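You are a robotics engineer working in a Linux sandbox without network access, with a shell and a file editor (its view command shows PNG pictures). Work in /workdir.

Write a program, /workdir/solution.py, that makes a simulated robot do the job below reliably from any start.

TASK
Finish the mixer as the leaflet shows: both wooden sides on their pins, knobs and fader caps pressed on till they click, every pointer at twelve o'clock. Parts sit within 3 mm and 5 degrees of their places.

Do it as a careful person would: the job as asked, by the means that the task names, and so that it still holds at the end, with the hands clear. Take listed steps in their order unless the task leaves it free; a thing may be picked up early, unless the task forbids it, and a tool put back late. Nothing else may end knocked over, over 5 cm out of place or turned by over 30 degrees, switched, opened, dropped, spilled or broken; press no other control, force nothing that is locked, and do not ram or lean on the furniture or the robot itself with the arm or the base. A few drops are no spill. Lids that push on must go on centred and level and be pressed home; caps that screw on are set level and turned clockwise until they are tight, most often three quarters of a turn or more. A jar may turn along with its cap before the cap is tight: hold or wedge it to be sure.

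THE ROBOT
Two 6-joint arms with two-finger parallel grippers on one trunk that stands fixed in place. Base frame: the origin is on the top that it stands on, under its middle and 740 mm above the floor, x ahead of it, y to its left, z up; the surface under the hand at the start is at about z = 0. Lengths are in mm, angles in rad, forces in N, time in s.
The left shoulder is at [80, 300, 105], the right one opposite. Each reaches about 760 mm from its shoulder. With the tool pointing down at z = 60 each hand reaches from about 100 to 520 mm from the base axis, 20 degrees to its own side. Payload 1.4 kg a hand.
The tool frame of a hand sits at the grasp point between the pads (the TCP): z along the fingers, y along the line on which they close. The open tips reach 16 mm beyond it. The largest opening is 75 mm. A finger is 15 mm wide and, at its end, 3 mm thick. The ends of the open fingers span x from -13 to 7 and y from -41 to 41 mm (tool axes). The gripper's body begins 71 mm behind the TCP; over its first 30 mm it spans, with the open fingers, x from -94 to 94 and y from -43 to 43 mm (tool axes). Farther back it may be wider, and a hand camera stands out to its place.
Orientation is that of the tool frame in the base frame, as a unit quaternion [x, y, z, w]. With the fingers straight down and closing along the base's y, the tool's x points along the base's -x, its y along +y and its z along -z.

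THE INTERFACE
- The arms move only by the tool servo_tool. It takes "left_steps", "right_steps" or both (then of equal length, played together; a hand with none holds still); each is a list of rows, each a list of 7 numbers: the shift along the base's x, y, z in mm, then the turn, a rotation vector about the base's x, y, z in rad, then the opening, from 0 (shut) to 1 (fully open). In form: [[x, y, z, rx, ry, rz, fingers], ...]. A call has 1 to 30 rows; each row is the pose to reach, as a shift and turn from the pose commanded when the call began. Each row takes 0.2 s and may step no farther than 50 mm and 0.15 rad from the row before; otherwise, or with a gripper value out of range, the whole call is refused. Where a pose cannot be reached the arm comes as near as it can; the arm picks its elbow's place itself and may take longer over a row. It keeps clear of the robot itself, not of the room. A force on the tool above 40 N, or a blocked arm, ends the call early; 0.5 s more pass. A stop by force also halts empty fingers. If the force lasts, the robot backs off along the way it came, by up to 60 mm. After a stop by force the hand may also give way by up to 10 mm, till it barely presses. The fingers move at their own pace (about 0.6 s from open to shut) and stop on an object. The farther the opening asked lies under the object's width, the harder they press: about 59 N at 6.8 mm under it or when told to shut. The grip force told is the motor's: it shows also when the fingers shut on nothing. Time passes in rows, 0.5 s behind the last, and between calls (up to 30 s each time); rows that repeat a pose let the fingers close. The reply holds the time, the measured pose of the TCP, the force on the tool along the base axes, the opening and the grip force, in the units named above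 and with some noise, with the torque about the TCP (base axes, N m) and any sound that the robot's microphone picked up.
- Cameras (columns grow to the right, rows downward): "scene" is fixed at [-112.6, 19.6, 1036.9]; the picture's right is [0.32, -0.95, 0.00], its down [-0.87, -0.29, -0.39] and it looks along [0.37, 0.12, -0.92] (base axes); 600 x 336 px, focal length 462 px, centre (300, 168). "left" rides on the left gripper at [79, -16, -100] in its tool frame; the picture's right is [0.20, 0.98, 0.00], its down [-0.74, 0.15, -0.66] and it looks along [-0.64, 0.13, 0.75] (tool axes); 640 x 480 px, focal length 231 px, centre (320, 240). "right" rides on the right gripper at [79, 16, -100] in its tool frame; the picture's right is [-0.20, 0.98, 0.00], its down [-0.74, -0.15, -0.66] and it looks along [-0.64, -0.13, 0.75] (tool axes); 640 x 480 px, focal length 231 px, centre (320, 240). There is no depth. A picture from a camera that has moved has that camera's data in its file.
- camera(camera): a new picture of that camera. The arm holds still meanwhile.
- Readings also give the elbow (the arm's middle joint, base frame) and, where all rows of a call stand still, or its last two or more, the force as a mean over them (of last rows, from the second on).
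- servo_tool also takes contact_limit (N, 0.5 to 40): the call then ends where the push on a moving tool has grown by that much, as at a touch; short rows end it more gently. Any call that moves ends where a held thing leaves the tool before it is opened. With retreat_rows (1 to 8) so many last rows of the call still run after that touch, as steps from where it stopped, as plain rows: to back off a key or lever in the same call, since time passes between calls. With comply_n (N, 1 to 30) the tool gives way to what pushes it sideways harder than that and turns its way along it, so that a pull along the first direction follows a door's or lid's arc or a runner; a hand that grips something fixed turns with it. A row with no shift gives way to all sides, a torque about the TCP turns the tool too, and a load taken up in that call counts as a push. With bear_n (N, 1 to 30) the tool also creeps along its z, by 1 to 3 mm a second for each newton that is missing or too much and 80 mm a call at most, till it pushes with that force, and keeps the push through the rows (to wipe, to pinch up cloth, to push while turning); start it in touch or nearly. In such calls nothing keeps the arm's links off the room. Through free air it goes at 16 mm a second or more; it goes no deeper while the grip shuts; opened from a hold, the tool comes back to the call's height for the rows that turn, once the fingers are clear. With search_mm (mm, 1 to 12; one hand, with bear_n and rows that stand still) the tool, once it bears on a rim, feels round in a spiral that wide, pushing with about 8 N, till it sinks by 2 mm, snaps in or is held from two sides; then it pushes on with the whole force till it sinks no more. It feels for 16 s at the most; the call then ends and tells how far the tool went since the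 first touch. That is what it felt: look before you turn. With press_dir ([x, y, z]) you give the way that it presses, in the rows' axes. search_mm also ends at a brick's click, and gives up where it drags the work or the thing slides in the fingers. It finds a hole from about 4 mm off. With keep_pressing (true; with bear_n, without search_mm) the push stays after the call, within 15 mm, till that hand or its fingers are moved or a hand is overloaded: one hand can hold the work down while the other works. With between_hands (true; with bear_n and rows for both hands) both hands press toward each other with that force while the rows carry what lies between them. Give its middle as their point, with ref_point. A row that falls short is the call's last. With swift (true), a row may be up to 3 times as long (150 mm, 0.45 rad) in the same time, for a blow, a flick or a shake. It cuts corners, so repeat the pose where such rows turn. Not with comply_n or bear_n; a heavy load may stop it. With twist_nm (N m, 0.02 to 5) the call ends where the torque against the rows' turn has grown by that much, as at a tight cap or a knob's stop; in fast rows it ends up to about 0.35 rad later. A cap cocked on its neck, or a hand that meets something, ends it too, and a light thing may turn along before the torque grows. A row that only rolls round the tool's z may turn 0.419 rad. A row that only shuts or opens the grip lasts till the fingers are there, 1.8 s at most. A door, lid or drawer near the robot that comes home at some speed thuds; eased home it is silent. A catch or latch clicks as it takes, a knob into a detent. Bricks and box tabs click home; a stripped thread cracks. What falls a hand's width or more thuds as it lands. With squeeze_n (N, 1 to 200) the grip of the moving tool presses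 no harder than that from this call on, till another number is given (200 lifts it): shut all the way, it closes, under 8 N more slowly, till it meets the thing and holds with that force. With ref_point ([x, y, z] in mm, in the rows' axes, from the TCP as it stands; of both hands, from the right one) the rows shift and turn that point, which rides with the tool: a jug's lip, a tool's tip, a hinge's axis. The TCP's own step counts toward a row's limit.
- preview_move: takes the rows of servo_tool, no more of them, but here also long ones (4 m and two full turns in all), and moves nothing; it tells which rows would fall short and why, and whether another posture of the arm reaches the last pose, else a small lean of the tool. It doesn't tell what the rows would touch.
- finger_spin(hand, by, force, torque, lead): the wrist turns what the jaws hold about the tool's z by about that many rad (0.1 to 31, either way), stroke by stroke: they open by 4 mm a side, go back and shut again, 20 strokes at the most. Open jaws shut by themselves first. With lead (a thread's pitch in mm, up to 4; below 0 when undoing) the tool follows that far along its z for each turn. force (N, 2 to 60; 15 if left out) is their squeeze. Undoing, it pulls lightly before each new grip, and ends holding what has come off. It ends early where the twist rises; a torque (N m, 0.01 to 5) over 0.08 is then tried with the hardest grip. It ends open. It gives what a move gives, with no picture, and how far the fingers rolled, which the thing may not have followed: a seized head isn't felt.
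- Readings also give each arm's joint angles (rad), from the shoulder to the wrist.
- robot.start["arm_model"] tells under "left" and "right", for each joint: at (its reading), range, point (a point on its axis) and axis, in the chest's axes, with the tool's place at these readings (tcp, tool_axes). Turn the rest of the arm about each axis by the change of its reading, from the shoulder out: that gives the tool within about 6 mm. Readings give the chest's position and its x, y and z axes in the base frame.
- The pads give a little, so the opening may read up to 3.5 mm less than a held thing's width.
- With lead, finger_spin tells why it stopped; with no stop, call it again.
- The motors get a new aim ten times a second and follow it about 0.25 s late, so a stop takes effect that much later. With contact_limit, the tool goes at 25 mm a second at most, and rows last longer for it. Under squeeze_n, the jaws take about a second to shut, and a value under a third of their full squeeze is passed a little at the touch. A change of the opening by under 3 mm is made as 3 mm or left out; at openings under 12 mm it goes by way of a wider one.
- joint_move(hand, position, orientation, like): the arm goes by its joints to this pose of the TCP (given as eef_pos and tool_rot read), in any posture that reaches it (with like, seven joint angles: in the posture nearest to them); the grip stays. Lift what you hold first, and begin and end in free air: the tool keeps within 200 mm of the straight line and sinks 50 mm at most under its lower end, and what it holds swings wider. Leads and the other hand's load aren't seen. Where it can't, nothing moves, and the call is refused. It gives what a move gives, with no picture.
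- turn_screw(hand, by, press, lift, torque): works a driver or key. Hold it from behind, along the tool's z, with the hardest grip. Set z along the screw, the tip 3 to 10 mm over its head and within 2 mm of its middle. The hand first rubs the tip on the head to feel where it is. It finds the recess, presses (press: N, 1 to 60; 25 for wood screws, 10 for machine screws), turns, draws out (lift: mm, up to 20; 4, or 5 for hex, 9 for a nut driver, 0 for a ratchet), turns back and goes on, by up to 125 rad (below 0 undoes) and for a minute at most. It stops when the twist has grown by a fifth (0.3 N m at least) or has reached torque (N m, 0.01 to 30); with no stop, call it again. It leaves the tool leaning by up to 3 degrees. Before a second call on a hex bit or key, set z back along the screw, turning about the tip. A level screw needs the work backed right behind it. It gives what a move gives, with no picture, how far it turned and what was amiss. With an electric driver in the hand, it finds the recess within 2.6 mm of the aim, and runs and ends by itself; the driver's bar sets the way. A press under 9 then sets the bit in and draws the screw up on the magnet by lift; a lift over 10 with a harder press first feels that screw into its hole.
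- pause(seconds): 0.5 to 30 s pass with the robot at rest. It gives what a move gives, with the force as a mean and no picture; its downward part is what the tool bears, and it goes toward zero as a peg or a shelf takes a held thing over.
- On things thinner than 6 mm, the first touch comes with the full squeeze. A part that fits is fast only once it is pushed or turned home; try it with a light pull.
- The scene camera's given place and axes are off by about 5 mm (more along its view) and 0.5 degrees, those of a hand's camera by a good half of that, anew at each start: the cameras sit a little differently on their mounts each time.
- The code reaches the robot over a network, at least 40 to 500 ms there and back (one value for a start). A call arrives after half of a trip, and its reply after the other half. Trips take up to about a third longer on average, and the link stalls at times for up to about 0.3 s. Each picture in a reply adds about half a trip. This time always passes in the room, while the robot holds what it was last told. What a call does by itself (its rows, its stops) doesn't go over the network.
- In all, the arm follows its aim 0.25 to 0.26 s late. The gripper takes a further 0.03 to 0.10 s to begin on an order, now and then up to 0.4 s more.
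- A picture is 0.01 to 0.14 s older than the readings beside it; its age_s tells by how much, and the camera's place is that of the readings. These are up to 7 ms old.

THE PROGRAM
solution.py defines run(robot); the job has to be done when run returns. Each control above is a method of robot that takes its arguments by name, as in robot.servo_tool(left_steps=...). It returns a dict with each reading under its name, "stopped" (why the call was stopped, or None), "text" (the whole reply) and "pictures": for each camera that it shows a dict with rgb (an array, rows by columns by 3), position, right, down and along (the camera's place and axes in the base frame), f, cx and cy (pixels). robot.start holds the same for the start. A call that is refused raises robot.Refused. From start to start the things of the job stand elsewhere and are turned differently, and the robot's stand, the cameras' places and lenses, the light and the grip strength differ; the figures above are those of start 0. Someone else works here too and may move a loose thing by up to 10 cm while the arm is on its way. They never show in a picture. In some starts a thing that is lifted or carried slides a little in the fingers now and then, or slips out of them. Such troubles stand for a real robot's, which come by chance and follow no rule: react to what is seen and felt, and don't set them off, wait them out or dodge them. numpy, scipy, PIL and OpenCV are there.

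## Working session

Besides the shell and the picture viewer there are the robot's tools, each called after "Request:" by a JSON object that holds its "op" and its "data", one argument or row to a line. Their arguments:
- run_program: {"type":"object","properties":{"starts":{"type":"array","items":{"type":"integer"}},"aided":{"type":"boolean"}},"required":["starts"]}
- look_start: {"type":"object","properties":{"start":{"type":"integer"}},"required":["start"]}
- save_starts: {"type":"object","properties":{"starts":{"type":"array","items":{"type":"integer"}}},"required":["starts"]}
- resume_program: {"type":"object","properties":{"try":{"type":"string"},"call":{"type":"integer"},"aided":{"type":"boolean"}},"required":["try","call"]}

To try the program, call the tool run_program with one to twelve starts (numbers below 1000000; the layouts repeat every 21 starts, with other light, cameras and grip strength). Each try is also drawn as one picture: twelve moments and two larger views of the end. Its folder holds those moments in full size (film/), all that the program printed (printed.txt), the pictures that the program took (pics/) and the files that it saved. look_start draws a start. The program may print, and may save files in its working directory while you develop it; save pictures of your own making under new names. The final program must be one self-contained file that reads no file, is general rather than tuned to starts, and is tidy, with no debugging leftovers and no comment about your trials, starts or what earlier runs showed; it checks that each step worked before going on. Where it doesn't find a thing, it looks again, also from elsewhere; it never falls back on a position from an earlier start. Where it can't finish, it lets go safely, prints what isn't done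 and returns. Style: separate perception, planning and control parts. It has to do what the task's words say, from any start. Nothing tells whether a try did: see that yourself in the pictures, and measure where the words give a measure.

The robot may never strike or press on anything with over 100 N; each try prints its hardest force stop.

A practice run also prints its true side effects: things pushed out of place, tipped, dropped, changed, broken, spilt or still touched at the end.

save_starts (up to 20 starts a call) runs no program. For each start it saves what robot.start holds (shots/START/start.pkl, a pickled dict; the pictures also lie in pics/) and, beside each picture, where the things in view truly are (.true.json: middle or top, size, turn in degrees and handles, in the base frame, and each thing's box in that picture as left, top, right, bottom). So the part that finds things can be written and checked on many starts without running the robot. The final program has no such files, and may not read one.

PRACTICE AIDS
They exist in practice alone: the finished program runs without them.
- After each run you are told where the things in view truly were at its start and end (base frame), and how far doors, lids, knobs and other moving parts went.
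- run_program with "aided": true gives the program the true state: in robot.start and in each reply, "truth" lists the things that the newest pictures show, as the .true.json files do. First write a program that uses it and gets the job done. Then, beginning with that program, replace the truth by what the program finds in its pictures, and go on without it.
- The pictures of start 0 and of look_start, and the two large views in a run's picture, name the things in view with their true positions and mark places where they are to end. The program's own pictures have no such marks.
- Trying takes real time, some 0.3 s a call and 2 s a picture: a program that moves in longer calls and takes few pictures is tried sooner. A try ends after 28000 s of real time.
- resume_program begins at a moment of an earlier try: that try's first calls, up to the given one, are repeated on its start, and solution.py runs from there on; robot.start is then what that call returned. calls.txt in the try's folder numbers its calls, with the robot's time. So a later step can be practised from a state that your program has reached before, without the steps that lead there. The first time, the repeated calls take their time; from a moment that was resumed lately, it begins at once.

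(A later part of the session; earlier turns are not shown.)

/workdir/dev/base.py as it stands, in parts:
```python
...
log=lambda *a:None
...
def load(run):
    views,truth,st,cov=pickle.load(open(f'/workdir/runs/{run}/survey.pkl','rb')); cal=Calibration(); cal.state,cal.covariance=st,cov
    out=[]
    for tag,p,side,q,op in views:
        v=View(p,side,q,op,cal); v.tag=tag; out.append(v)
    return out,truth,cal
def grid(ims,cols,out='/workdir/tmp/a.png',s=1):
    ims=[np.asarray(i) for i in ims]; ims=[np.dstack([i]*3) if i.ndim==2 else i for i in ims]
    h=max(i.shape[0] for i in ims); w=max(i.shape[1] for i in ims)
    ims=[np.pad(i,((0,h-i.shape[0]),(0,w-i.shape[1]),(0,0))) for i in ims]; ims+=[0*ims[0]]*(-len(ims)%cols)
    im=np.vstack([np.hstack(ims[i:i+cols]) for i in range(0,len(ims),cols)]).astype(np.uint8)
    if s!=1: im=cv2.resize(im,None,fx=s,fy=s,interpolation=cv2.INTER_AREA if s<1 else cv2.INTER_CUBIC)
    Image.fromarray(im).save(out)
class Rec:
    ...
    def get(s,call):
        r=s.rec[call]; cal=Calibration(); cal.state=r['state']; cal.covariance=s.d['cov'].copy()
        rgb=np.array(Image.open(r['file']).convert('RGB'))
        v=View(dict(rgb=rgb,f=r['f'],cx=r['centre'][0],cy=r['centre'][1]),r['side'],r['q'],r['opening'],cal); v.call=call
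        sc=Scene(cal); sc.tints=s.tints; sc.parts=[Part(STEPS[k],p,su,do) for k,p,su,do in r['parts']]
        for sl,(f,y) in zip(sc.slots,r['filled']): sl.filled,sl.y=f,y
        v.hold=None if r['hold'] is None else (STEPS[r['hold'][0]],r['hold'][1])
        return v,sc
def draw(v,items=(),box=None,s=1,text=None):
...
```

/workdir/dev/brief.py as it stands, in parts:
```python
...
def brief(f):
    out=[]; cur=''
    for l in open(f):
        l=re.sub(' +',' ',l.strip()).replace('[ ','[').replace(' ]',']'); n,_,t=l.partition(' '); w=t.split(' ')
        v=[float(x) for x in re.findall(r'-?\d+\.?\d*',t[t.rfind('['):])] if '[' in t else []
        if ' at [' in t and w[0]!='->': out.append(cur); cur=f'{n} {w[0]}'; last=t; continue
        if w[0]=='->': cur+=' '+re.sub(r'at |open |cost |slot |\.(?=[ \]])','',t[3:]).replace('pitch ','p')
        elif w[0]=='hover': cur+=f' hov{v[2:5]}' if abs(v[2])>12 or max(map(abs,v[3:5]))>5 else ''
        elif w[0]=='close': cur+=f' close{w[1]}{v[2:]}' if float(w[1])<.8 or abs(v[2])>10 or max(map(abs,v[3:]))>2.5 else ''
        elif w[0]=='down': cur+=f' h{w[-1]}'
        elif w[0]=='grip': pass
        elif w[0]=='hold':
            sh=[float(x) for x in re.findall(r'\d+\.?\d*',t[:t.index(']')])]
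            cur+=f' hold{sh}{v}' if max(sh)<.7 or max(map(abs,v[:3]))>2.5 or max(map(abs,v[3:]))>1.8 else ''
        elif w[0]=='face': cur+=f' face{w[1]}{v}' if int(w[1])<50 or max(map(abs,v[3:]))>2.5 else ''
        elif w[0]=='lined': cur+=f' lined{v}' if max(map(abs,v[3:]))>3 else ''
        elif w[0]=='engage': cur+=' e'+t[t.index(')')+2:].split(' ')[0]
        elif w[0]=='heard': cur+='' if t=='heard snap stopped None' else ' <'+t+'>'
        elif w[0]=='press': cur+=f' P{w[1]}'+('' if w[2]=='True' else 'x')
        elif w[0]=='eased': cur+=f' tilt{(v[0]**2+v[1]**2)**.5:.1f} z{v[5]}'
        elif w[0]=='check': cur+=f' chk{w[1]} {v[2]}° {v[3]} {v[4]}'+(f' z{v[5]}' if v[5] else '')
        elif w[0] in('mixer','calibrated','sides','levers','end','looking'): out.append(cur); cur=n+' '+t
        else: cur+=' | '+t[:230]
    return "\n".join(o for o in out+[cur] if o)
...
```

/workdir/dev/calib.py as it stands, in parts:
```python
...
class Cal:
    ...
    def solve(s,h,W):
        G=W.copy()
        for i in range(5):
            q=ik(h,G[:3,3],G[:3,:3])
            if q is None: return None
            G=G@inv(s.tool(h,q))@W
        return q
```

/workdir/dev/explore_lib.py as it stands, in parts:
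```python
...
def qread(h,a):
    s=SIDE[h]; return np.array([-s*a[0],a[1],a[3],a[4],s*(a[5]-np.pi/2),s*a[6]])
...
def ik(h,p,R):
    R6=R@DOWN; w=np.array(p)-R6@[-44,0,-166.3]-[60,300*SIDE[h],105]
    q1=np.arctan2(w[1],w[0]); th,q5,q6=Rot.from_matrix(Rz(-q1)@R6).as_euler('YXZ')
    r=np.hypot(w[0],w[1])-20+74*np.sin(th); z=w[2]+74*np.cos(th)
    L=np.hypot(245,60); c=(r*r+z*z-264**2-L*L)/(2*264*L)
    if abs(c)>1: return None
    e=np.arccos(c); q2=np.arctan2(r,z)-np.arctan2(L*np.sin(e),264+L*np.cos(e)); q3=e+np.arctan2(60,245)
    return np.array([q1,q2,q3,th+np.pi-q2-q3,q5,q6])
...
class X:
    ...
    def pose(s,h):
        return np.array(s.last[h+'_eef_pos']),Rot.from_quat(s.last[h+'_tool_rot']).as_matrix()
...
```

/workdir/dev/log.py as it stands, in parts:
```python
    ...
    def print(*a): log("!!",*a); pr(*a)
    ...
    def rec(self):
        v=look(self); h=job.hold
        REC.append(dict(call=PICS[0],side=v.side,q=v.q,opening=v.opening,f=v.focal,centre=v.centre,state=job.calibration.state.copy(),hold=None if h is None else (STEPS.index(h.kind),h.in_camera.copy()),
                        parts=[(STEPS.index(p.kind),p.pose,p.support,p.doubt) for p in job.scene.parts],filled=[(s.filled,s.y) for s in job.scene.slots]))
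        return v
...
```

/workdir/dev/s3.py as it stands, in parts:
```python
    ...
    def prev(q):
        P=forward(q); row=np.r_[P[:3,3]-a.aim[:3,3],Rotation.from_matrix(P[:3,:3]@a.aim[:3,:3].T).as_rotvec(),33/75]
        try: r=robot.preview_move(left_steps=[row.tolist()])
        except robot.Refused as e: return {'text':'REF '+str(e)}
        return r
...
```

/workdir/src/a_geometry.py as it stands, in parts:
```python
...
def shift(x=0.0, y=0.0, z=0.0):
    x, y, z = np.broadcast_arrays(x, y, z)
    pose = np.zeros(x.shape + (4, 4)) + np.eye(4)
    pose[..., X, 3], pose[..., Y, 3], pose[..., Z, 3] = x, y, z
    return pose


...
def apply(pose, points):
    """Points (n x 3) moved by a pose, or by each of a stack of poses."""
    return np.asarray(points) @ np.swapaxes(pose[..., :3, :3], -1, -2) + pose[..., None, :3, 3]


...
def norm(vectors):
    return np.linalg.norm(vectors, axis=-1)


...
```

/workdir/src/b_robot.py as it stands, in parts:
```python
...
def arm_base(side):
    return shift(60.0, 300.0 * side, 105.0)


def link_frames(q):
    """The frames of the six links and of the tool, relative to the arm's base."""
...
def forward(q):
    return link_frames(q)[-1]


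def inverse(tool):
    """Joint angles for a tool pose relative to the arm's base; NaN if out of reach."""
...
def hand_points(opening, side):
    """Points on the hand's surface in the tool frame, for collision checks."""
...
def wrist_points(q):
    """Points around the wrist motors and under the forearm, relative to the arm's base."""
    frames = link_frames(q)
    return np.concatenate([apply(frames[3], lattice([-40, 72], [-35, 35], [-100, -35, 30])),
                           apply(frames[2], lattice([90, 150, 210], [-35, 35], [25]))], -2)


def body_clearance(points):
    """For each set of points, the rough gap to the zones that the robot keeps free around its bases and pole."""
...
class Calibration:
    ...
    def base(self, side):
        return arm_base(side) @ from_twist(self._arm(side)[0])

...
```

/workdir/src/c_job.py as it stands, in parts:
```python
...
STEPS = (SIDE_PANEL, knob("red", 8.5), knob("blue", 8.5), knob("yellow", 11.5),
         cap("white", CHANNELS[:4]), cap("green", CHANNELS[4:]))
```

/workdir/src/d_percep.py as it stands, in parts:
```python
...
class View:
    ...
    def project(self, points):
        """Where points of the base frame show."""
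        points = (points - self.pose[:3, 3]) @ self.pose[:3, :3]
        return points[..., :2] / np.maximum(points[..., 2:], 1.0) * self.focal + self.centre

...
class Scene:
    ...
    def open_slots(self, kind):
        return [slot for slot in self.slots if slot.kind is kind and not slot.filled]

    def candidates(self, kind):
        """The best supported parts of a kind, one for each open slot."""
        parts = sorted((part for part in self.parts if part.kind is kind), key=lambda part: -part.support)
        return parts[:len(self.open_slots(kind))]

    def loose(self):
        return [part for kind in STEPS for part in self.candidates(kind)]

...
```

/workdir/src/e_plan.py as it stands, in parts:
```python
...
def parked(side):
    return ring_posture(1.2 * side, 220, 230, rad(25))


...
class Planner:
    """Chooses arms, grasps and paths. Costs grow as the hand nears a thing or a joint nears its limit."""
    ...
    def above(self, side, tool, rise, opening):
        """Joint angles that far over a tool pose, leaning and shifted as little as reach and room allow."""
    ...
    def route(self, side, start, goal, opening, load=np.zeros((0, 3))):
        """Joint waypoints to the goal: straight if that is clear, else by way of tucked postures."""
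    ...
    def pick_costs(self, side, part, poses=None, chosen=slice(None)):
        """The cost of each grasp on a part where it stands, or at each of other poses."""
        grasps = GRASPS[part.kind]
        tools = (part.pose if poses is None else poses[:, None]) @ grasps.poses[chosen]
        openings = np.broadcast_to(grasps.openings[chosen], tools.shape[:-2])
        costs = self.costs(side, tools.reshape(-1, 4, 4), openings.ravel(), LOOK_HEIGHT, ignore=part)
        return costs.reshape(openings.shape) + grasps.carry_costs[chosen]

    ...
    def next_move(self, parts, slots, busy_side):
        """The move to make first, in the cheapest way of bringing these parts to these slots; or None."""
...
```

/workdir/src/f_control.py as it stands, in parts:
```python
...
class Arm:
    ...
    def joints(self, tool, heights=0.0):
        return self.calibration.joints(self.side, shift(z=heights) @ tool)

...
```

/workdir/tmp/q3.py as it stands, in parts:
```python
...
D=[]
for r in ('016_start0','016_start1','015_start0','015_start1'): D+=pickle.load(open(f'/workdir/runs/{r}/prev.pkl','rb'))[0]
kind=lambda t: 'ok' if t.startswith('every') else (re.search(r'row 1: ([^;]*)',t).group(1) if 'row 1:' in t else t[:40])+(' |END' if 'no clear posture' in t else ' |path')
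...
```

View /workdir/tmp/a.png

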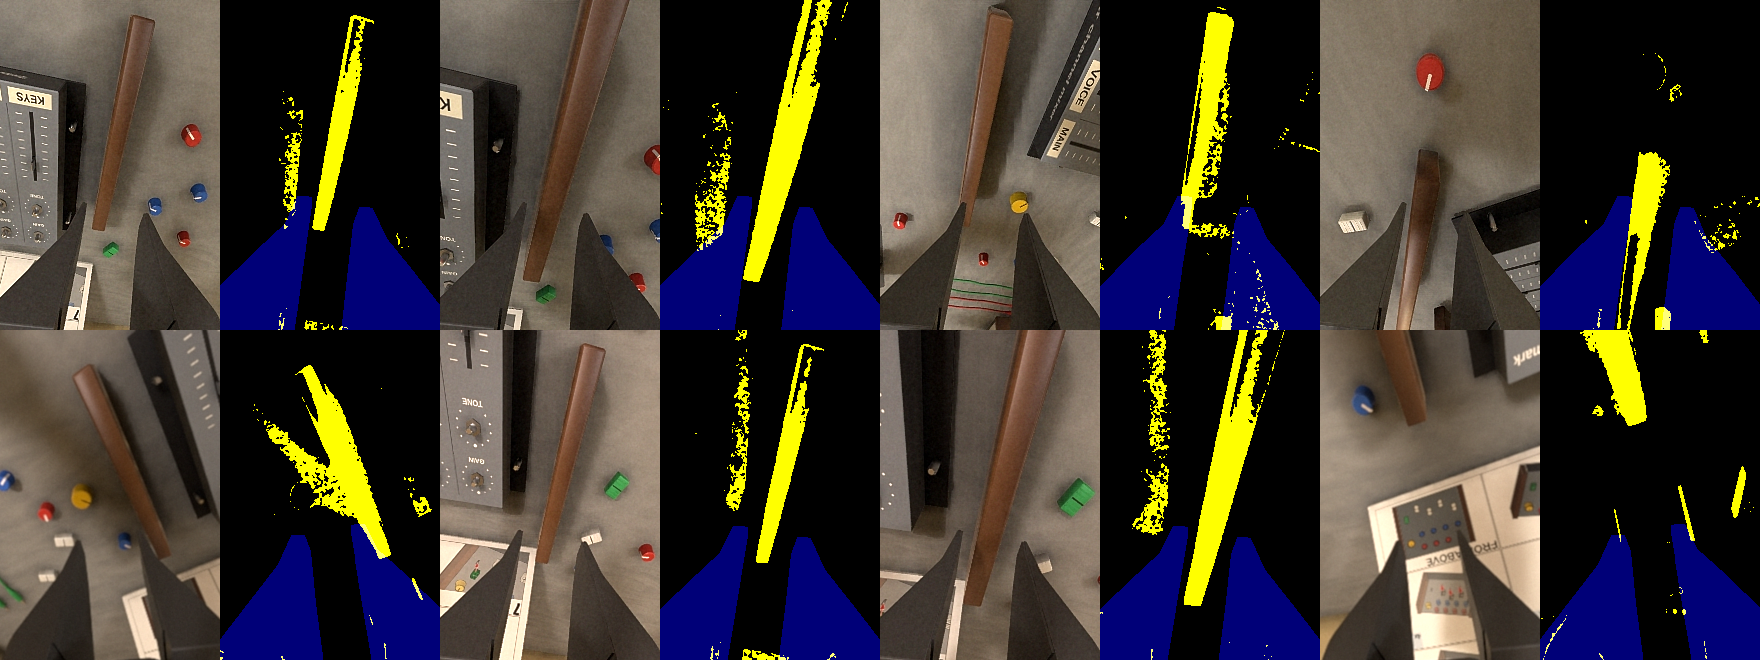

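```bash
cd /workdir && cat > tmp/v5.py <<'E'
exec(open('/workdir/dev/base.py').read())
ims=[]
for run,cs in (('017_start0',(93,97,163,169,20,22,178,195)),('017_start13',(93,96,102,106,20,47,109,139))):
    R=Rec(run)
    for c in cs:
        c=min(R.rec,key=lambda k:abs(k-c)); v,sc=R.get(c)
        logs=np.log(cv2.GaussianBlur(v.rgb*(1/R.tints[v.side]).astype(np.float32),(0,0),.8)+.07); r,b=logs[...,0]-logs[...,1],logs[...,2]-logs[...,1]
        d=r+.45*b
        im=np.clip(v.rgb*1.2,0,255); im[(d>.05)&(r>.1)]=(0,160,255); im[(d>.08)&(r>.12)]=(0,255,0); im[(d>.12)&(r>.12)]=(255,255,0); im[r>.5]=(255,0,0)
        ims.append(im[:340])
grid(ims,4,s=.7)
E
python3 tmp/v5.py
```

```text
(no output)
```

View /workdir/tmp/a.png

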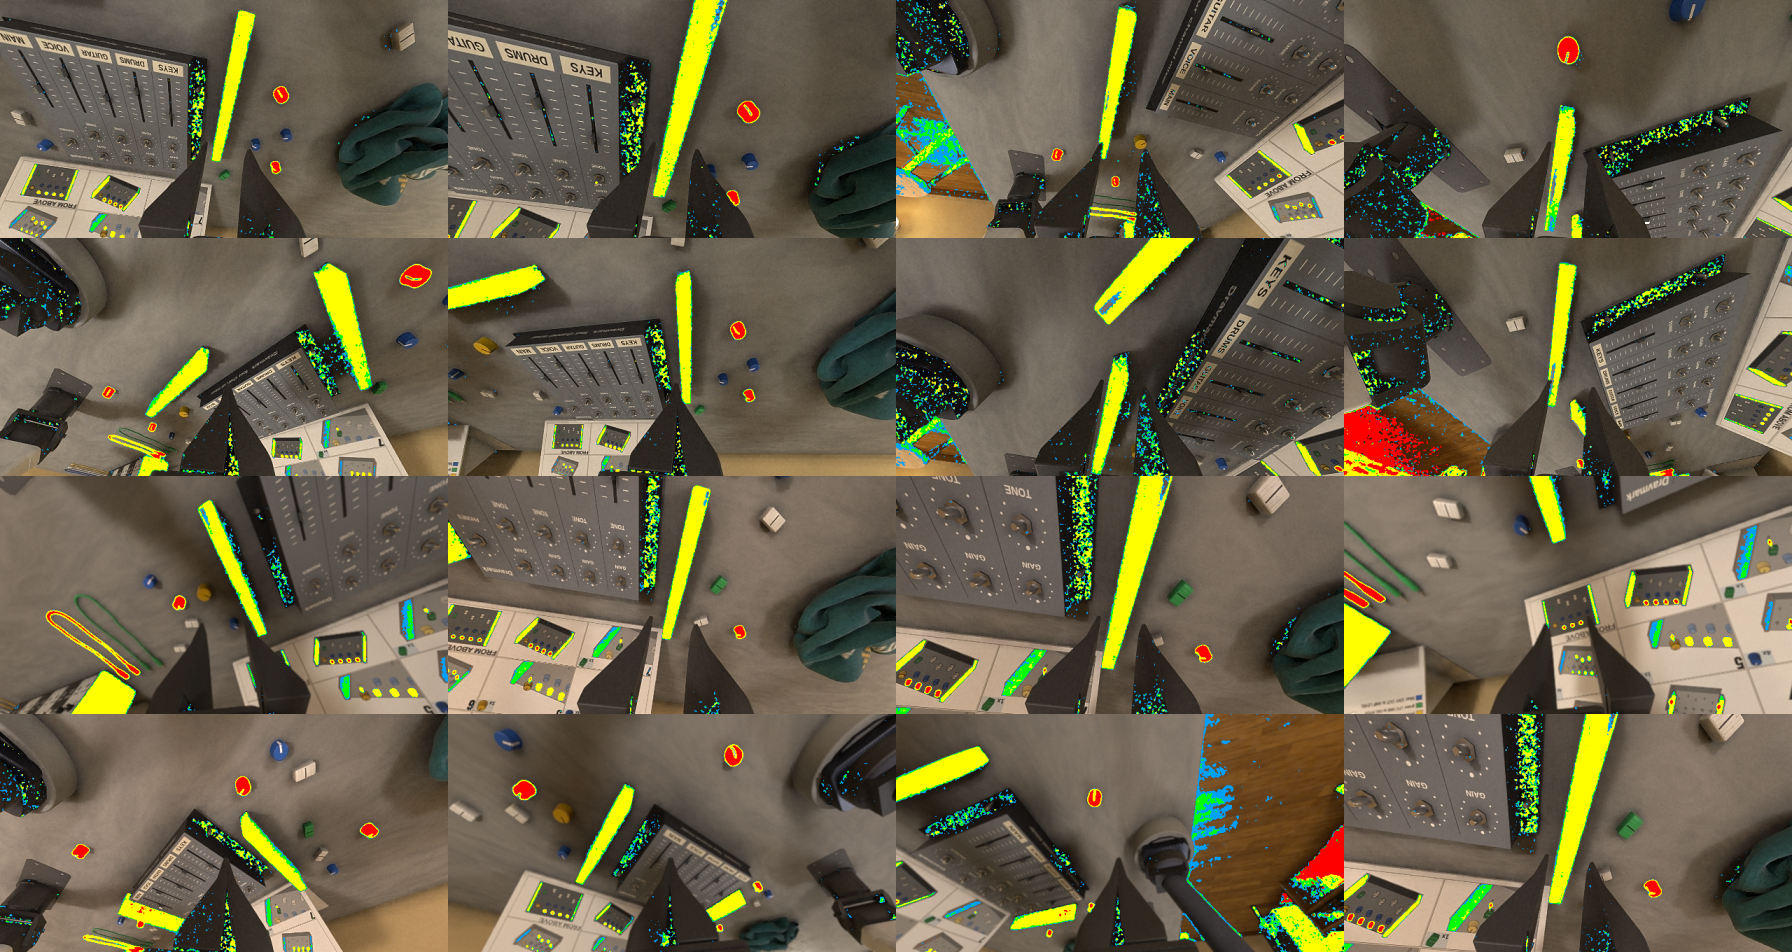

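```bash
cd /workdir && grep -n "not where" runs/017_start*/log.txt | grep -v walnut; cat > tmp/v6.py <<'E'
exec(open('/workdir/dev/base.py').read())
ims=[]
for a in sys.argv[1:]:
    run,cs=a.split(':'); R=Rec(run)
    for c in map(int,cs.split(',')):
        c=min(R.rec,key=lambda k:abs(k-c)); v,sc=R.get(c); it=[(p.kind,p.pose,(0,255,0)) for p in sc.loose()]
        if v.hold: it=[(v.hold[0],v.pose@v.hold[1],(255,0,255))]
        x,y=v.project(apply(v.tool,[[0,0,20 if v.hold else 30]]))[0]
        ims.append(draw(v,it,(x,y,55),3))
grid(ims,5)
E
python3 tmp/v6.py 017_start0:428,375,379,382,393 017_start13:167,306,313,322,350
```

```text
runs/017_start0/log.txt:270:428 !! white cap: it is not where it was seen
runs/017_start13/log.txt:91:167 !! blue knob: it is not where it was seen
runs/017_start13/log.txt:202:306 !! white cap: it is not where it was seen
runs/017_start13/log.txt:206:313 !! white cap: it is not where it was seen
runs/017_start13/log.txt:210:322 !! white cap: it is not where it was seen
runs/017_start13/log.txt:230:350 !! white cap: it is not where it was seen
runs/017_start13/log.txt:232:354 !! white cap: it is not where it was seen
```

View /workdir/tmp/a.png

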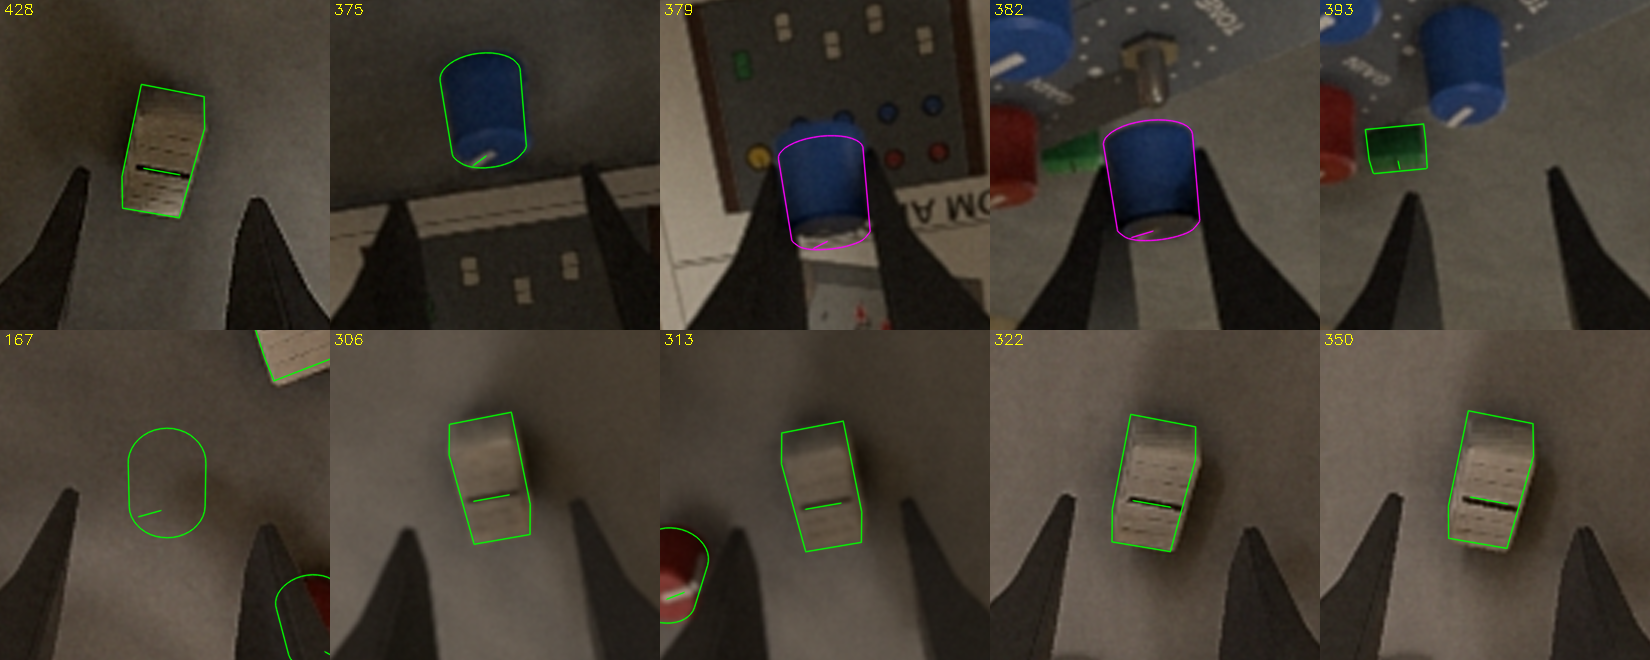

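```bash
cd /workdir && sed -e 's/  */ /g' runs/017_start13/log.txt | awk '$1>=256 && $1<=279' | cut -c1-160; grep -h -A1 " press " runs/017_start*/log.txt | sed -e 's/  */ /g' | grep -v "^--" | cut -c1-100 | paste - - | sed 's/press 13 True//; s/eased//' | cut -c1-130; grep -m1 -A0 "clock: 309" runs/017_start13/log.txt; grep "clock: 903" runs/017_start0/log.txt
```

```text
256 blue knob R at [ 377. -218.] pitch 24 open 35 cost 11.6 slot -2 530.3
261 hover [ 0. 0. -15.1 -2.2 0.7 0. ]
261 -> R at [ 376. -217.] pitch -12 open 35 cost 14.1 slot -2 
265 close 0.68 [ 0. 0. 7.3 2.1 -1.3 0. ]
266 down [-0.1 -0.1 0.2 -1. 1.2 0. ] h -0.2
267 grip 15.5
269 hold [1.] [ 0. 0. -2.1 -0.6 -0.2 0. ]
272 face 134 [ 0. 0. 0. -0.4 -0.1 0.2]
272 hold [0.6 0.6 0.6] [ 0. 0. -0.1 0. 0. -0.1]
272 lined up [ 0.1 -0.3 0.2 -0.6 0.5 -1. ]
273 engage (0, 0) -5.2 [ 1.8 -0.2]
274 heard snap stopped None
274 press 13 True [-1.2 1.1 0. -0.2 -0.9 2.1] [3.8, -2.0, 18.8]
275 heard pop stopped None
275 eased [-1.2 1.3 -0.2 0.3 -0.7 0.5]
276 heard snap stopped None
278 face 133 [-0.1 -0.1 -0.1 0.3 0. -0.2]
278 check 0.86 [ 0. 0. 2.6 0.5 -0.4 0. ]
279 yellow knob R at [ 297. -240.] pitch -12 open 41 cost 0.5 slot 80 580.7
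218  [ 1.3 -1. 0.1 0.7 -0.2 0.6] [5.2, -0.4, 14.5]	219  [ 1.4 -1.1 0.2 0.7 0. -0.6]
239  [-2. 1.2 0.1 0.7 -0.4 1. ] [0.4, -1.5, 15.0]	240  [-2.1 1.4 0.6 -0.1 -0.3 -0.5]
260  [-1.8 -0.5 0.5 -0.3 -0.3 0.9] [2.4, 0.0, 15.3]	261  [-1.8 -0.6 0.8 -0.2 -0.5 -0.1]
282  [ 0.6 4.4 0.6 -1.9 0.8 1.6] [-4.2, 2.7, 14.6]	283  [ 1.1 4.9 1.3 -0.8 0.4 -0.8]
305  [ 1.3 -0.9 -0.1 0.4 0.6 -0.2] [3.6, -2.1, 14.7]	306  [ 1.2 -0.8 -0.5 0.4 0.8 -0.9]
326  [ 0.4 -1. 0. 0.1 0.2 0.4] [4.6, -1.2, 12.9]	327  [ 0.5 -1. 0.1 0.1 0.5 -0.4]
363  [-1.8 2.5 -0.8 -0.6 -0.5 1.4] [2.9, -3.5, 14.9]	364  [-1.8 2.8 -1.2 -0.2 -0.5 0.2]
389  [ 0.6 -3.3 -0.3 2.3 -0.2 1.8] [-2.7, -5.2, 15.0]	390  [ 0.6 -3.5 0. 1.1 -1.1 0.3]
416  [-1.6 2.2 -0.3 -1. -1.4 0.6] [2.1, -2.2, 15.1]	417  [-1.6 2.6 -0.4 -0.8 -1. -0.5]
455  [ 0.8 0.2 -0.1 -0.2 -0.2 0.6] [-0.4, 1.9, 16.2]	456  [ 0.9 0.3 -0.1 -0.6 -0.1 -0.1]
477  [-1.8 -1.1 0.4 0.1 -0.2 0.6] [2.4, 1.6, 14.4]	478  [-1.8 -1.1 0.6 -0.5 -0.3 -0.2]
499  [ 0.9 3.7 -0.1 -1.9 -0.5 1.7] [-2.4, -0.7, 14.3]	500  [ 1.2 4.1 -0.2 -1.1 -0.6 -0.4]
527  [-1.2 -1.1 -0.1 -0.7 -0.5 1.9] [3.5, -4.0, 12.8]	528  [-1.1 -1.1 -0.4 -0.8 -0.9 1. ]
195  [-2.2 1.7 -0.1 2.2 -0.9 0.9] [1.3, 1.3, 15.5]	196  [-2.3 1.8 0. 1.8 -1.1 -0.8]
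226  [-0.6 3.5 0.2 -1.8 -0.5 1.3] [-6.5, 1.5, 16.5]	227  [-0.5 3.9 0.1 0.2 -0.7 -0.9]
251  [-0.8 2.5 0.2 -1.5 -0.7 1.5] [-6.7, -0.3, 14.5]	252  [-0.9 2.8 0.2 -0.7 -0.6 -0.1]
274  [-1.2 1.1 0. -0.2 -0.9 2.1] [3.8, -2.0, 18.8]	275 heard pop stopped None
294  [-0.6 0.5 0.3 -0.5 -0.6 1.1] [3.7, -1.7, 14.5]	295  [-0.6 0.6 0.4 -0.6 -1. 0.2]
339  [-0.5 -1.2 -0.1 -1. -1. 1.2] [2.5, -3.8, 14.1]	340  [-0.5 -1.2 -0.1 -0.8 -1.5 0.1]
377  [ 2.1 -0.7 -0.4 1.8 0.4 2. ] [0.9, -2.0, 15.9]	378  [ 2.2 -0.8 -0.4 0.5 1.1 0.4]
143 clock: 309.3 | left_eef_pos: [75.0, -67.5, 152.8] | left_tool_rot: [0.709, 0.702, -0.059, 0.023] | left_wrist_force: [-1.2, 7.1, -3.9] | left_torque: [-0.06, 0.0, 0.03] | left_opening: 35.0 | left_grasp_force: 0.1 | left_joint angles: [1.511, 0.464, 0.0, 1.126, 1.438, 1.513, -0.066] | left_elbow: [67.9, 162.0, 341.
436 clock: 903.6 | left_eef_pos: [165.4, 239.7, 40.7] | left_tool_rot: [-0.629, 0.777, 0.018, -0.01] | left_wrist_force: [1.2, 1.4, 0.7] | left_torque: [-0.04, 0.04, 0.03] | left_opening: 41.9 | left_grasp_force: 0.2 | left_joint angles: [0.161, -0.571, 0.0, 2.564, 1.189, 1.58, 1.524] | left_elbow: [-61.2, 320.1, 327.1
```

View /workdir/runs/017_start13/film.png

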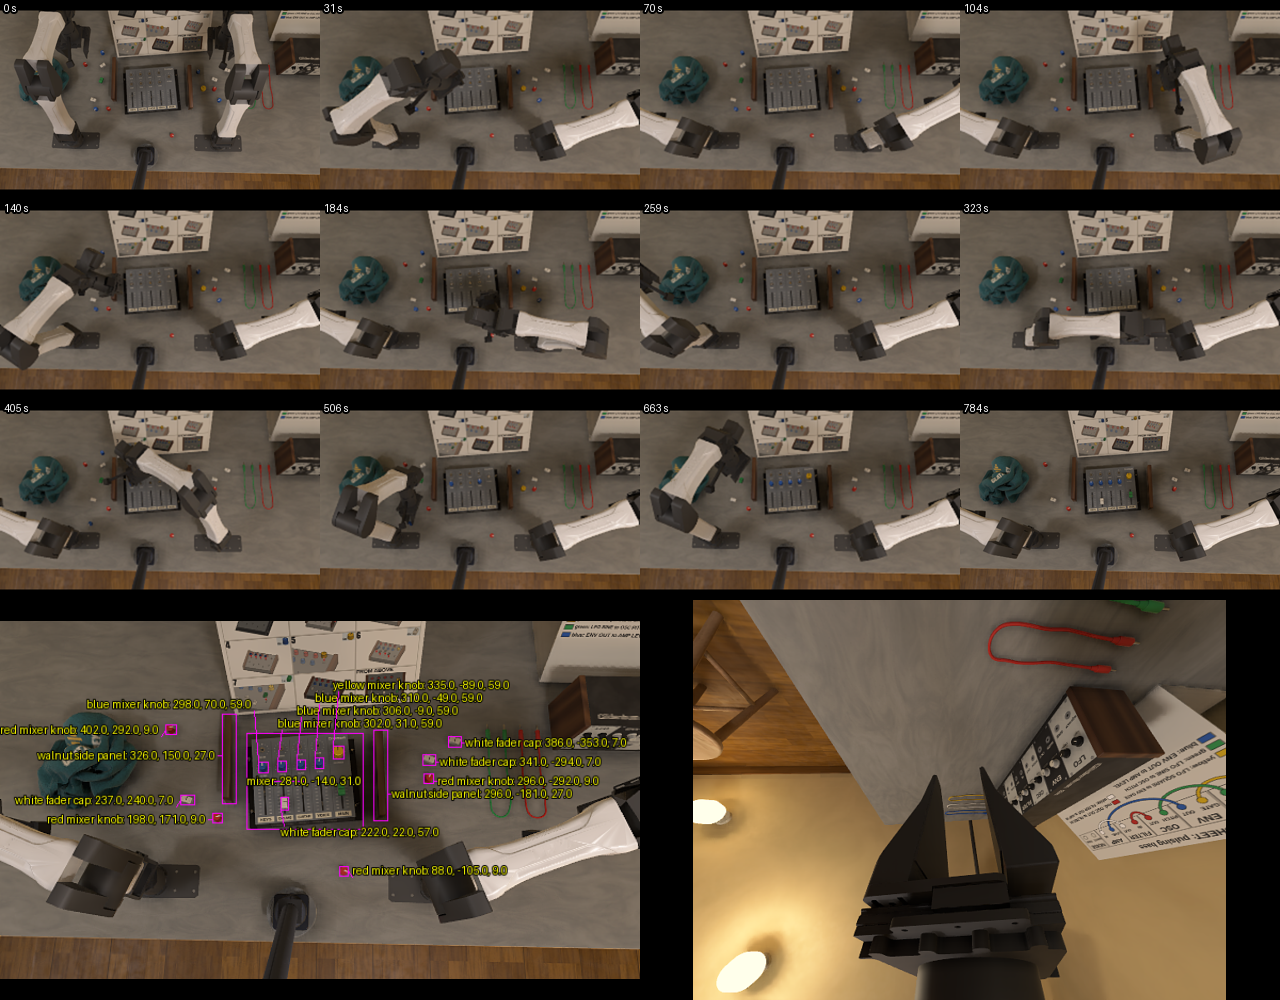

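```bash
cd /workdir && cat > tmp/k10.py <<'E'
exec(open('/workdir/dev/base.py').read())
import re
from scipy.optimize import least_squares
D=[]
for run in ('017_start0','017_start13'):
    R=Rec(run)
    for l in open(f'runs/{run}/log.txt'):
        if ' press 13' in l:
            c=int(l[:3]); n=[float(x) for x in re.findall(r'-?\d+\.?\d*',l[l.index('['):])]; r=R.rec[max(k for k in R.rec if k<c)]
            q=inverse(shift(z=-21.5)@forward(r['q'])); D.append((q,np.array(n)))
def jac(q):
    F=link_frames(q); p=F[-1][:3,3]; A=np.array([F[j][:3,a] for j,a in enumerate((Z,Y,Y,Y,X,Z))]); P=np.array([F[j][:3,3] for j in range(6)])
    return np.cross(A,p-P).T,A.T,F
def pred(K,q,kr):
    Jv,Jw,F=jac(q); fr=np.array(F); depth=3+13*(norm(fr[1:3,:2,3]-fr[-1,:2,3])**2).sum()/85e3
    d=inverse(shift(z=-depth)@F[-1])-q
    A=np.block([[np.diag(K)+kr*Jw.T@Jw,-Jv.T],[Jv,np.zeros((3,3))]]); x=np.linalg.solve(A,np.r_[K*d,0,0,1.])
    return np.degrees(F[-1][:3,:3].T@Jw@x[:6]),x[6:]
def res(p):
    K=np.exp(p[[0,1,1,2,3,3]])*1e3
    return np.concatenate([np.r_[(t[:2]-n[:2])/.5,(f-n[6:])/2] for q,n in D for t,f in [pred(K,q,np.exp(p[4])*1e3)]])
s=least_squares(res,np.log([80,80,10,10,2.]),loss='soft_l1'); print(np.exp(s.x),np.sqrt(np.mean(s.fun**2)))
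K=np.exp(s.x[[0,1,1,2,3,3]])*1e3
for q,n in D:
    t,f=pred(K,q,np.exp(s.x[4])*1e3); print(t.round(1),n[:3],f.round(1),n[6:])
E
python3 tmp/k10.py
```

```text
[121.32  83.79   0.48   6.57  11.69] 0.7041733923813975
[ 1.8 -1.  -0.3] [ 1.3 -1.   0.1] [ 4.2  0.2 13.4] [ 5.2 -0.4 14.5]
[-2.   1.8  0.4] [-2.   1.2  0.1] [ 0.1 -2.5 15.2] [ 0.4 -1.5 15. ]
[-2.3 -0.3  0.4] [-1.8 -0.5  0.5] [ 2.  -1.4 14.9] [ 2.4  0.  15.3]
[1.  3.7 0. ] [0.6 4.4 0.6] [-3.2  1.9 15.1] [-4.2  2.7 14.6]
[ 1.8 -1.1 -0.3] [ 1.3 -0.9 -0.1] [ 4.1 -0.8 13.3] [ 3.6 -2.1 14.7]
[ 1.1 -1.5 -0.2] [ 0.4 -1.   0. ] [ 4.1 -1.  13. ] [ 4.6 -1.2 12.9]
[-1.4  2.8  0.2] [-1.8  2.5 -0.8] [ 2.7 -1.9 15.1] [ 2.9 -3.5 14.9]
[ 0.2 -3.1 -0. ] [ 0.6 -3.3 -0.3] [-1.1 -3.  17.3] [-2.7 -5.2 15. ]
[-1.6  2.5  0.2] [-1.6  2.2 -0.3] [ 3.  -2.  14.7] [ 2.1 -2.2 15.1]
[ 1.   1.  -0.3] [ 0.8  0.2 -0.1] [ 1.5  2.5 16.3] [-0.4  1.9 16.2]
[-2.  -1.3  0.3] [-1.8 -1.1  0.4] [ 2.   2.1 14.4] [ 2.4  1.6 14.4]
[ 0.8  3.4 -0. ] [ 0.9  3.7 -0.1] [-4.2  1.1 15.4] [-2.4 -0.7 14.3]
[-1.8 -1.3  0.3] [-1.2 -1.1 -0.1] [ 1.7 -4.  13.4] [ 3.5 -4.  12.8]
[-2.1  1.8  0.4] [-2.2  1.7 -0.1] [ 2.4 -0.2 15.5] [ 1.3  1.3 15.5]
[-1.   3.1  0.1] [-0.6  3.5  0.2] [-5.8 -0.  17.1] [-6.5  1.5 16.5]
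[-1.   2.3  0.3] [-0.8  2.5  0.2] [-5.7 -2.2 16.2] [-6.7 -0.3 14.5]
[-1.4  2.1  0.2] [-1.2  1.1  0. ] [ 2.7 -3.5 16.3] [ 3.8 -2.  18.8]
[-1.6  1.1  0.3] [-0.6  0.5  0.3] [ 3.8 -2.6 14. ] [ 3.7 -1.7 14.5]
[-0.7 -1.4  0.1] [-0.5 -1.2 -0.1] [ 1.4 -3.  13.5] [ 2.5 -3.8 14.1]
[ 2.8 -0.7 -0.5] [ 2.1 -0.7 -0.4] [ 1.6 -1.2 15.4] [ 0.9 -2.  15.9]
```

```bash
cd /workdir && cat >> tmp/k10.py <<'E'
print()
def run(name,Kf,p0):
    def res(p):
        K,kr=Kf(np.exp(p)*1e3)
        return np.concatenate([np.r_[(t[:2]-n[:2])/.5,(f-n[6:])/2] for q,n in D for t,f in [pred(K,q,kr)]])
    s=least_squares(res,np.log(p0),loss='soft_l1'); r=s.fun.reshape(-1,5); print(name,np.exp(s.x),np.sqrt((r**2).mean(0))*[.5,.5,2,2,2])
run('K4=10',lambda p:(np.array([p[0],p[1],p[1],10e3,p[2],p[2]]),p[3]),[80,80,10,2.])
run('K4=K5',lambda p:(np.array([p[0],p[1],p[1],p[2],p[2],p[2]]),p[3]),[80,80,10,2.])
run('K2,K3 free',lambda p:(np.array([p[0],p[1],p[2],p[3],p[4],p[4]]),p[5]),[80,80,80,10,10,2.])
run('K2,K3 free,K4=10',lambda p:(np.array([p[0],p[1],p[2],10e3,10e3,10e3]),p[3]),[80,80,80,2.])
E
python3 tmp/k10.py | tail -4; python3 - <<'E'
exec(open('/workdir/dev/explore_lib.py').read())
L=pickle.load(open('/workdir/runs/012_start13/log.pkl','rb')); h='left'
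for e in L[1:]:
    if e[0]=='servo_tool' and e[2]['left_wrist_force'][2]>5.5:
        r=e[2]; q=qread(h,r['left_joint angles']); print(((ik(h,*e[3][h])-q)*1000).round(),r['left_wrist_force'],r['left_torque'],q.round(2))
E
```

```text
K4=10 [93.71 74.    0.   24.95] [0.54 0.5  1.08 1.03 1.05]
K4=K5 [119.76  81.17   2.41  15.62] [0.46 0.44 1.03 1.19 1.01]
K2,K3 free [120.57  87.18  66.23   3.77   0.    19.43] [0.35 0.42 1.04 1.1  1.16]
K2,K3 free,K4=10 [94.65 80.4  60.5  27.8 ] [0.39 0.65 1.34 1.17 1.29]
[ -1.  37.  36. -43.   7.  11.] [0.2, 0.1, 12.1] [0.09, -0.16, 0.01] [-0.68  0.11  1.77  1.23 -0.08  0.76]
[  0.  11.  19. -24.  -1.   1.] [1.5, -1.2, 5.6] [0.13, 0.02, -0.02] [-0.67  0.16  1.88  1.09 -0.07  0.76]
[  0.  14.  28. -36.  -1.   1.] [1.6, -1.0, 8.2] [0.17, -0.02, -0.03] [-0.67  0.16  1.88  1.09 -0.07  0.76]
[  1.  17.  34. -48.   1.   1.] [2.1, -0.3, 10.4] [0.21, -0.03, -0.04] [-0.68  0.16  1.88  1.09 -0.07  0.76]
[  0.  26.  36. -52.   1.   1.] [0.2, 0.3, 10.7] [0.24, -0.05, -0.01] [-0.67  0.16  1.89  1.09 -0.07  0.76]
[  0.  29.  44. -62.   1.   1.] [1.4, -1.2, 13.4] [0.25, -0.09, -0.03] [-0.67  0.16  1.89  1.08 -0.07  0.76]
[ -2.  34.  50. -72.   3.   3.] [2.3, -1.6, 16.4] [0.31, -0.06, 0.02] [-0.67  0.15  1.89  1.08 -0.07  0.76]
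[  0.  40.  55. -82.   3.   3.] [2.6, -1.6, 17.5] [0.28, -0.07, -0.01] [-0.67  0.15  1.9   1.08 -0.07  0.76]
[ -1.  11.  21. -24.   1.   4.] [2.1, -1.4, 6.1] [0.11, -0.04, -0.03] [-0.91  0.26  1.74  1.12 -0.08  1.  ]
[ -1.  17.  28. -32.   1.   4.] [1.6, -0.6, 7.2] [0.12, -0.06, 0.01] [-0.91  0.26  1.74  1.11 -0.08  1.  ]
[ -1.  18.  32. -40.   1.   4.] [1.7, -1.9, 8.2] [0.21, 0.03, -0.02] [-0.91  0.26  1.75  1.11 -0.08  1.  ]
[ -2.  11.  26. -32.   6.   2.] [2.9, -1.8, 7.0] [0.15, 0.01, 0.0] [-0.56  0.43  1.52  1.18 -0.08  0.86]
[ -2.  17.  30. -37.   6.   2.] [2.8, 0.2, 7.9] [0.16, 0.0, 0.0] [-0.56  0.43  1.52  1.17 -0.08  0.86]
[ -2.  18.  35. -45.   6.   2.] [2.3, -0.7, 8.8] [0.18, 0.02, 0.02] [-0.56  0.43  1.52  1.17 -0.08  0.86]
```

```bash
cd /workdir && sed -n 432,444p runs/017_start0/calls.txt; sed -n 141,146p runs/017_start13/calls.txt; cat > tmp/q5.py <<'E'
exec(open('/workdir/dev/base.py').read())
R=Rec('017_start13'); v,sc=R.get(max(k for k in R.rec if k<143)); pl=Planner(sc); pl.sides=[1,-1]
k=STEPS[1]; mv=pl.next_move(sc.candidates(k),sc.open_slots(k),1); print(mv.side,mv.part.pose[:3,3],mv.cost)
def bc(side,q,op=35): 
    P=apply(arm_base(side),np.concatenate([apply(forward(q),hand_points(op,side)),wrist_points(q)],-2)); return body_clearance(P)
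T=mv.part.pose@mv.grasp; q=sc.calibration.joints(1,T); h=pl.above(1,T,105,35); print(q,bc(1,q),forward(q)[:3,3]+[60,300,105],h,bc(1,h),forward(h)[:3,3]+[60,300,105])
qs=np.array([-1.511,.464,1.126,1.438,1.513-np.pi/2,-.066]); print(bc(1,qs)); print([ (f[:3,3]+[60,300,105]).round() for f in link_frames(qs)])
r=pl.route(1,parked(1),h,35); print(r, bc(1,np.linspace(parked(1),h,12)))
print(pl.pick_costs(1,mv.part).min(),pl.pick_costs(-1,mv.part).min())
for run in ('015_start0','015_start1'):
    out,_=pickle.load(open(f'runs/{run}/prev.pkl','rb'))
    for q,t in out:
        F=link_frames(q); w=F[3][:3,3]+[60,300,105]
        if w[1]<60 and abs(bc(1,q,40))<25 and w[1]>-130: print(round(float(bc(1,q,40))),w.round(),(F[-1][:3,3]+[60,300,105]).round(),t[:110].replace('\n',' '))
E
python3 tmp/q5.py | cut -c1-230 | sort -n | head -70
```

```text
432 894.7 s camera
433 897.0 s servo_tool
434 902.0 s servo_tool
435 902.0 s preview_move
436 903.6 s servo_tool
437 904.8 s servo_tool
438 909.0 s servo_tool
439 909.1 s camera
440 910.4 s servo_tool
441 910.4 s preview_move
442 914.2 s servo_tool
443 914.3 s camera
444 917.9 s servo_tool
141 306.8 s servo_tool
142 306.9 s camera
143 309.3 s servo_tool
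144 310.5 s servo_tool
145 311.7 s servo_tool
146 312.9 s servo_tool
-25 [  9. -83. 259.] [ 52. -77.  19.] left hand would fall short: row 1 (row 1: the arm would meet the robot's body; short by 107.0 mm and 0.663 rad
-24 [ 42.  15. 247.] [ 55. -72.  19.] left hand would fall short: row 1 (row 1: the arm would meet the robot's body; short by 18.0 mm and 0.052 rad;
-23 [  5. -83. 302.] [ 45. -65.  62.] every row is in reach
-23 [ -18. -117.  259.] [-28. -74.  19.] left hand would fall short: row 1 (row 1: the arm would meet the robot's body; short by 151.0 mm and 0.384 rad
-22 [ 23. -71. 302.] [ 52. -38.  62.] left hand would fall short: row 1 (row 1: the arm would meet the robot's body; short by 28.0 mm and 0.14 rad; 
-22 [ 63.   5. 307.] [53.  4. 62.] left hand would fall short: row 1 (row 1: the arm would meet the robot's body; short by 20.0 mm and 0.017 rad;
-20 [ -14. -125.  302.] [  9. -87.  62.] left hand would fall short: row 1 (row 1: the arm would meet the robot's body; short by 76.0 mm and 0.314 rad;
-19 [ 35.  33. 251.] [83. 88. 19.] left hand would fall short: row 1 (row 1: the arm would meet the robot's body; short by 18.0 mm and 0.122 rad;
-18 [ 48. -19. 302.] [ 46. -65.  62.] every row is in reach
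-18 [ 65. -37. 259.] [ 22. -24.  19.] left hand would fall short: row 1 (row 1: the arm would meet the robot's body; short by 76.0 mm and 0.052 rad;
-18 [-25. -91. 303.] [-65. -96.  62.] left hand would fall short: row 1 (row 1: the arm would meet the robot's body; short by 203.0 mm and 0.035 rad
-18 [119.  -6. 226.] [ 16. -43.  19.] left hand would fall short: row 1 (row 1: the arm would meet the robot's body; short by 74.0 mm and 0.087 rad;
-17 [ 32. -73. 278.] [ 68. -47.  38.] left hand would fall short: row 1 (row 1: the arm would meet the robot's body; short by 26.0 mm and 0.14 rad; 
-16 [ 68.   3. 259.] [24.  7. 19.] left hand would fall short: row 1 (row 1: the arm would meet the robot's body; short by 53.0 mm and 0.017 rad;
-14 [ 59. -89. 302.] [ 23. -63.  62.] left hand would fall short: row 1 (row 1: the arm would meet the robot's body; short by 83.0 mm and 0.122 rad;
-14 [ 65.  26. 302.] [70. 70. 62.] every row is in reach
-14 [ 83.   7. 302.] [113.  39.  62.] every row is in reach
-14 [ 89.  45. 281.] [45. 51. 41.] left hand would fall short: row 1 (row 1: the arm would meet the robot's body; short by 10.0 mm and 0.0 rad; n
-14 [163.  10. 257.] [111.   7.  19.] every row is in reach
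-11 [ 72. -23. 302.] [61. 20. 62.] left hand would fall short: row 1 (row 1: the arm would meet the robot's body; short by 15.0 mm and 0.052 rad;
-11 [-27. -81. 255.] [ 30. -94.  19.] left hand would fall short: row 1 (row 1: joint 6 at its end (1 is at the shoulder); short by 280.0 mm and 1.6
-11 [-81.  36. 234.] [ -1. 118.  19.] left hand would fall short: row 1 (row 1: the arm would meet the robot's body; short by 84.0 mm and 0.524 rad;
-11 [111. -26. 423.] [ 73. -47. 182.] every row is in reach
-10 [ 128. -111.  259.] [102. -76.  19.] every row is in reach
-10 [ 74.  49. 259.] [30. 54. 19.] left hand would fall short: row 1 (row 1: the arm would meet the robot's body; short by 25.0 mm and 0.0 rad; n
-10 [161.  19. 259.] [118.  29.  19.] every row is in reach
-8 [  46. -125.  302.] [ 74. -91.  62.] every row is in reach
-8 [  69. -101.  252.] [ 58. -29.  19.] left hand would fall short: row 1 (row 1: the arm would meet the robot's body; short by 45.0 mm and 0.14 rad; 
-8 [ 91.  16. 259.] [52. -4. 19.] left hand would fall short: row 1 (row 1: the arm would meet the robot's body; short by 19.0 mm and 0.017 rad;
-7 [ -49. -118.  302.] [  -6. -112.   62.] left hand would fall short: row 1 (row 1: the arm would meet the robot's body; short by 122.0 mm and 0.698 rad
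-7 [ 74.  56. 375.] [117.  46. 135.] left hand would fall short: row 1 (row 1: joint 6 at its end (1 is at the shoulder); short by 155.0 mm and 1.3
-7 [ 95.  30. 259.] [54. 45. 19.] left hand would fall short: row 1 (row 1: the arm would meet the robot's body; short by 15.0 mm and 0.017 rad;
-6 [ 63. -58. 308.] [ 55. -57.  62.] every row is in reach
-6 [ 77.  -9. 259.] [120.  -1.  19.] left hand would fall short: row 1 (row 1: the arm would meet the robot's body; short by 21.0 mm and 0.175 rad;
-2 [ 63. -95. 259.] [ 104. -112.   19.] left hand would fall short: row 1 (row 1: joint 6 at its end (1 is at the shoulder); short by 253.0 mm and 1.4
-1 [ 92. -64. 253.] [ 138. -114.   19.] left hand would fall short: row 1 (row 1: the arm would meet the robot's body; short by 75.0 mm and 0.122 rad;
0 [ 81.   7. 259.] [62. 46. 19.] left hand would fall short: row 1 (row 1: the arm would meet the robot's body; short by 13.0 mm and 0.035 rad;
0.0 inf
[-0.13  0.32  1.89  0.92 -0.06 -1.65] 213.29826279021677 [401.94 289.5   12.92] [-0.13  0.24  1.57  1.32 -0.06 -1.65] 236.06992851307115 [401.41 289.75 118.36]
[array([ 60., 300., 105.]), array([ 61., 280., 105.]), array([ 68., 162., 341.]), array([ 83., -84., 396.]), array([ 83., -92., 323.]), array([ 83., -92., 323.]), array([ 75., -68., 153.])]
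[array([-0.13,  0.24,  1.57,  1.32, -0.06, -1.65])] [110.26 111.58 115.45 124.59 138.4  155.98 176.39 198.8  210.75 221.01 232.42 236.07]
1 [ 77. -21. 322.] [ 68.  97. 109.] every row is in reach
1 [ 80.  11. 398.] [123.  19. 157.] every row is in reach
1 [ 81.  51. 302.] [87. 95. 62.] every row is in reach
1 [397.83 296.38   0.  ] 0.0
3 [ 79.  55. 302.] [103.  91.  62.] every row is in reach
4 [101.   3. 410.] [ 69.  34. 170.] every row is in reach
5 [  73. -109.  302.] [  29. -108.   62.] every row is in reach
5 [ 71. -38. 306.] [ 63. -59.  62.] every row is in reach
5 [ 81. -18. 283.] [83. 86. 62.] every row is in reach
5 [ 86. -58. 259.] [ 44. -72.  19.] left hand would fall short: row 1 (row 1: the arm would meet the robot's body; short by 41.0 mm and 0.035 rad;
5 [127.  -7. 259.] [92. 20. 19.] every row is in reach
6 [ 86. -62. 302.] [ 77. -19.  62.] every row is in reach
7 [ 87.   7. 259.] [131.   7.  19.] every row is in reach
8 [ 126. -129.  302.] [107. -89.  62.] every row is in reach
8 [ 93.  46. 272.] [136.  40.  32.] left hand would fall short: row 1 (row 1: joint 6 at its end (1 is at the shoulder); short by 164.0 mm and 1.4
11 [ 91.  13. 287.] [43. 93. 62.] every row is in reach
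11 [118.  17. 264.] [127.  20.  19.] left hand would fall short: row 1 (row 1: joint 6 at its end (1 is at the shoulder); short by 179.0 mm and 1.4
13.145442224105786
15 [ 86.  43. 391.] [164.  27. 164.] left hand would fall short: row 1 (row 1: joint 6 at its end (1 is at the shoulder); short by 149.0 mm and 1.3
15 [ 87.  47. 260.] [84. 91. 19.] every row is in reach
15 [162.  59. 259.] [119.  66.  19.] every row is in reach
18 [ 121. -116.  249.] [ 164. -184.   19.] every row is in reach
19 [139.  16. 313.] [162. -20.  72.] every row is in reach
20 [ 84.  54. 259.] [72. 96. 19.] every row is in reach
20 [ 92. -85. 302.] [126. -58.  62.] every row is in reach
20 [180.  46. 264.] [160.  38.  19.] every row is in reach
20 [192.  25. 259.] [149.  21.  19.] every row is in reach
21 [105.   6. 262.] [93. 30. 19.] every row is in reach
23 [ 92.  48. 302.] [133.  64.  62.] every row is in reach
```

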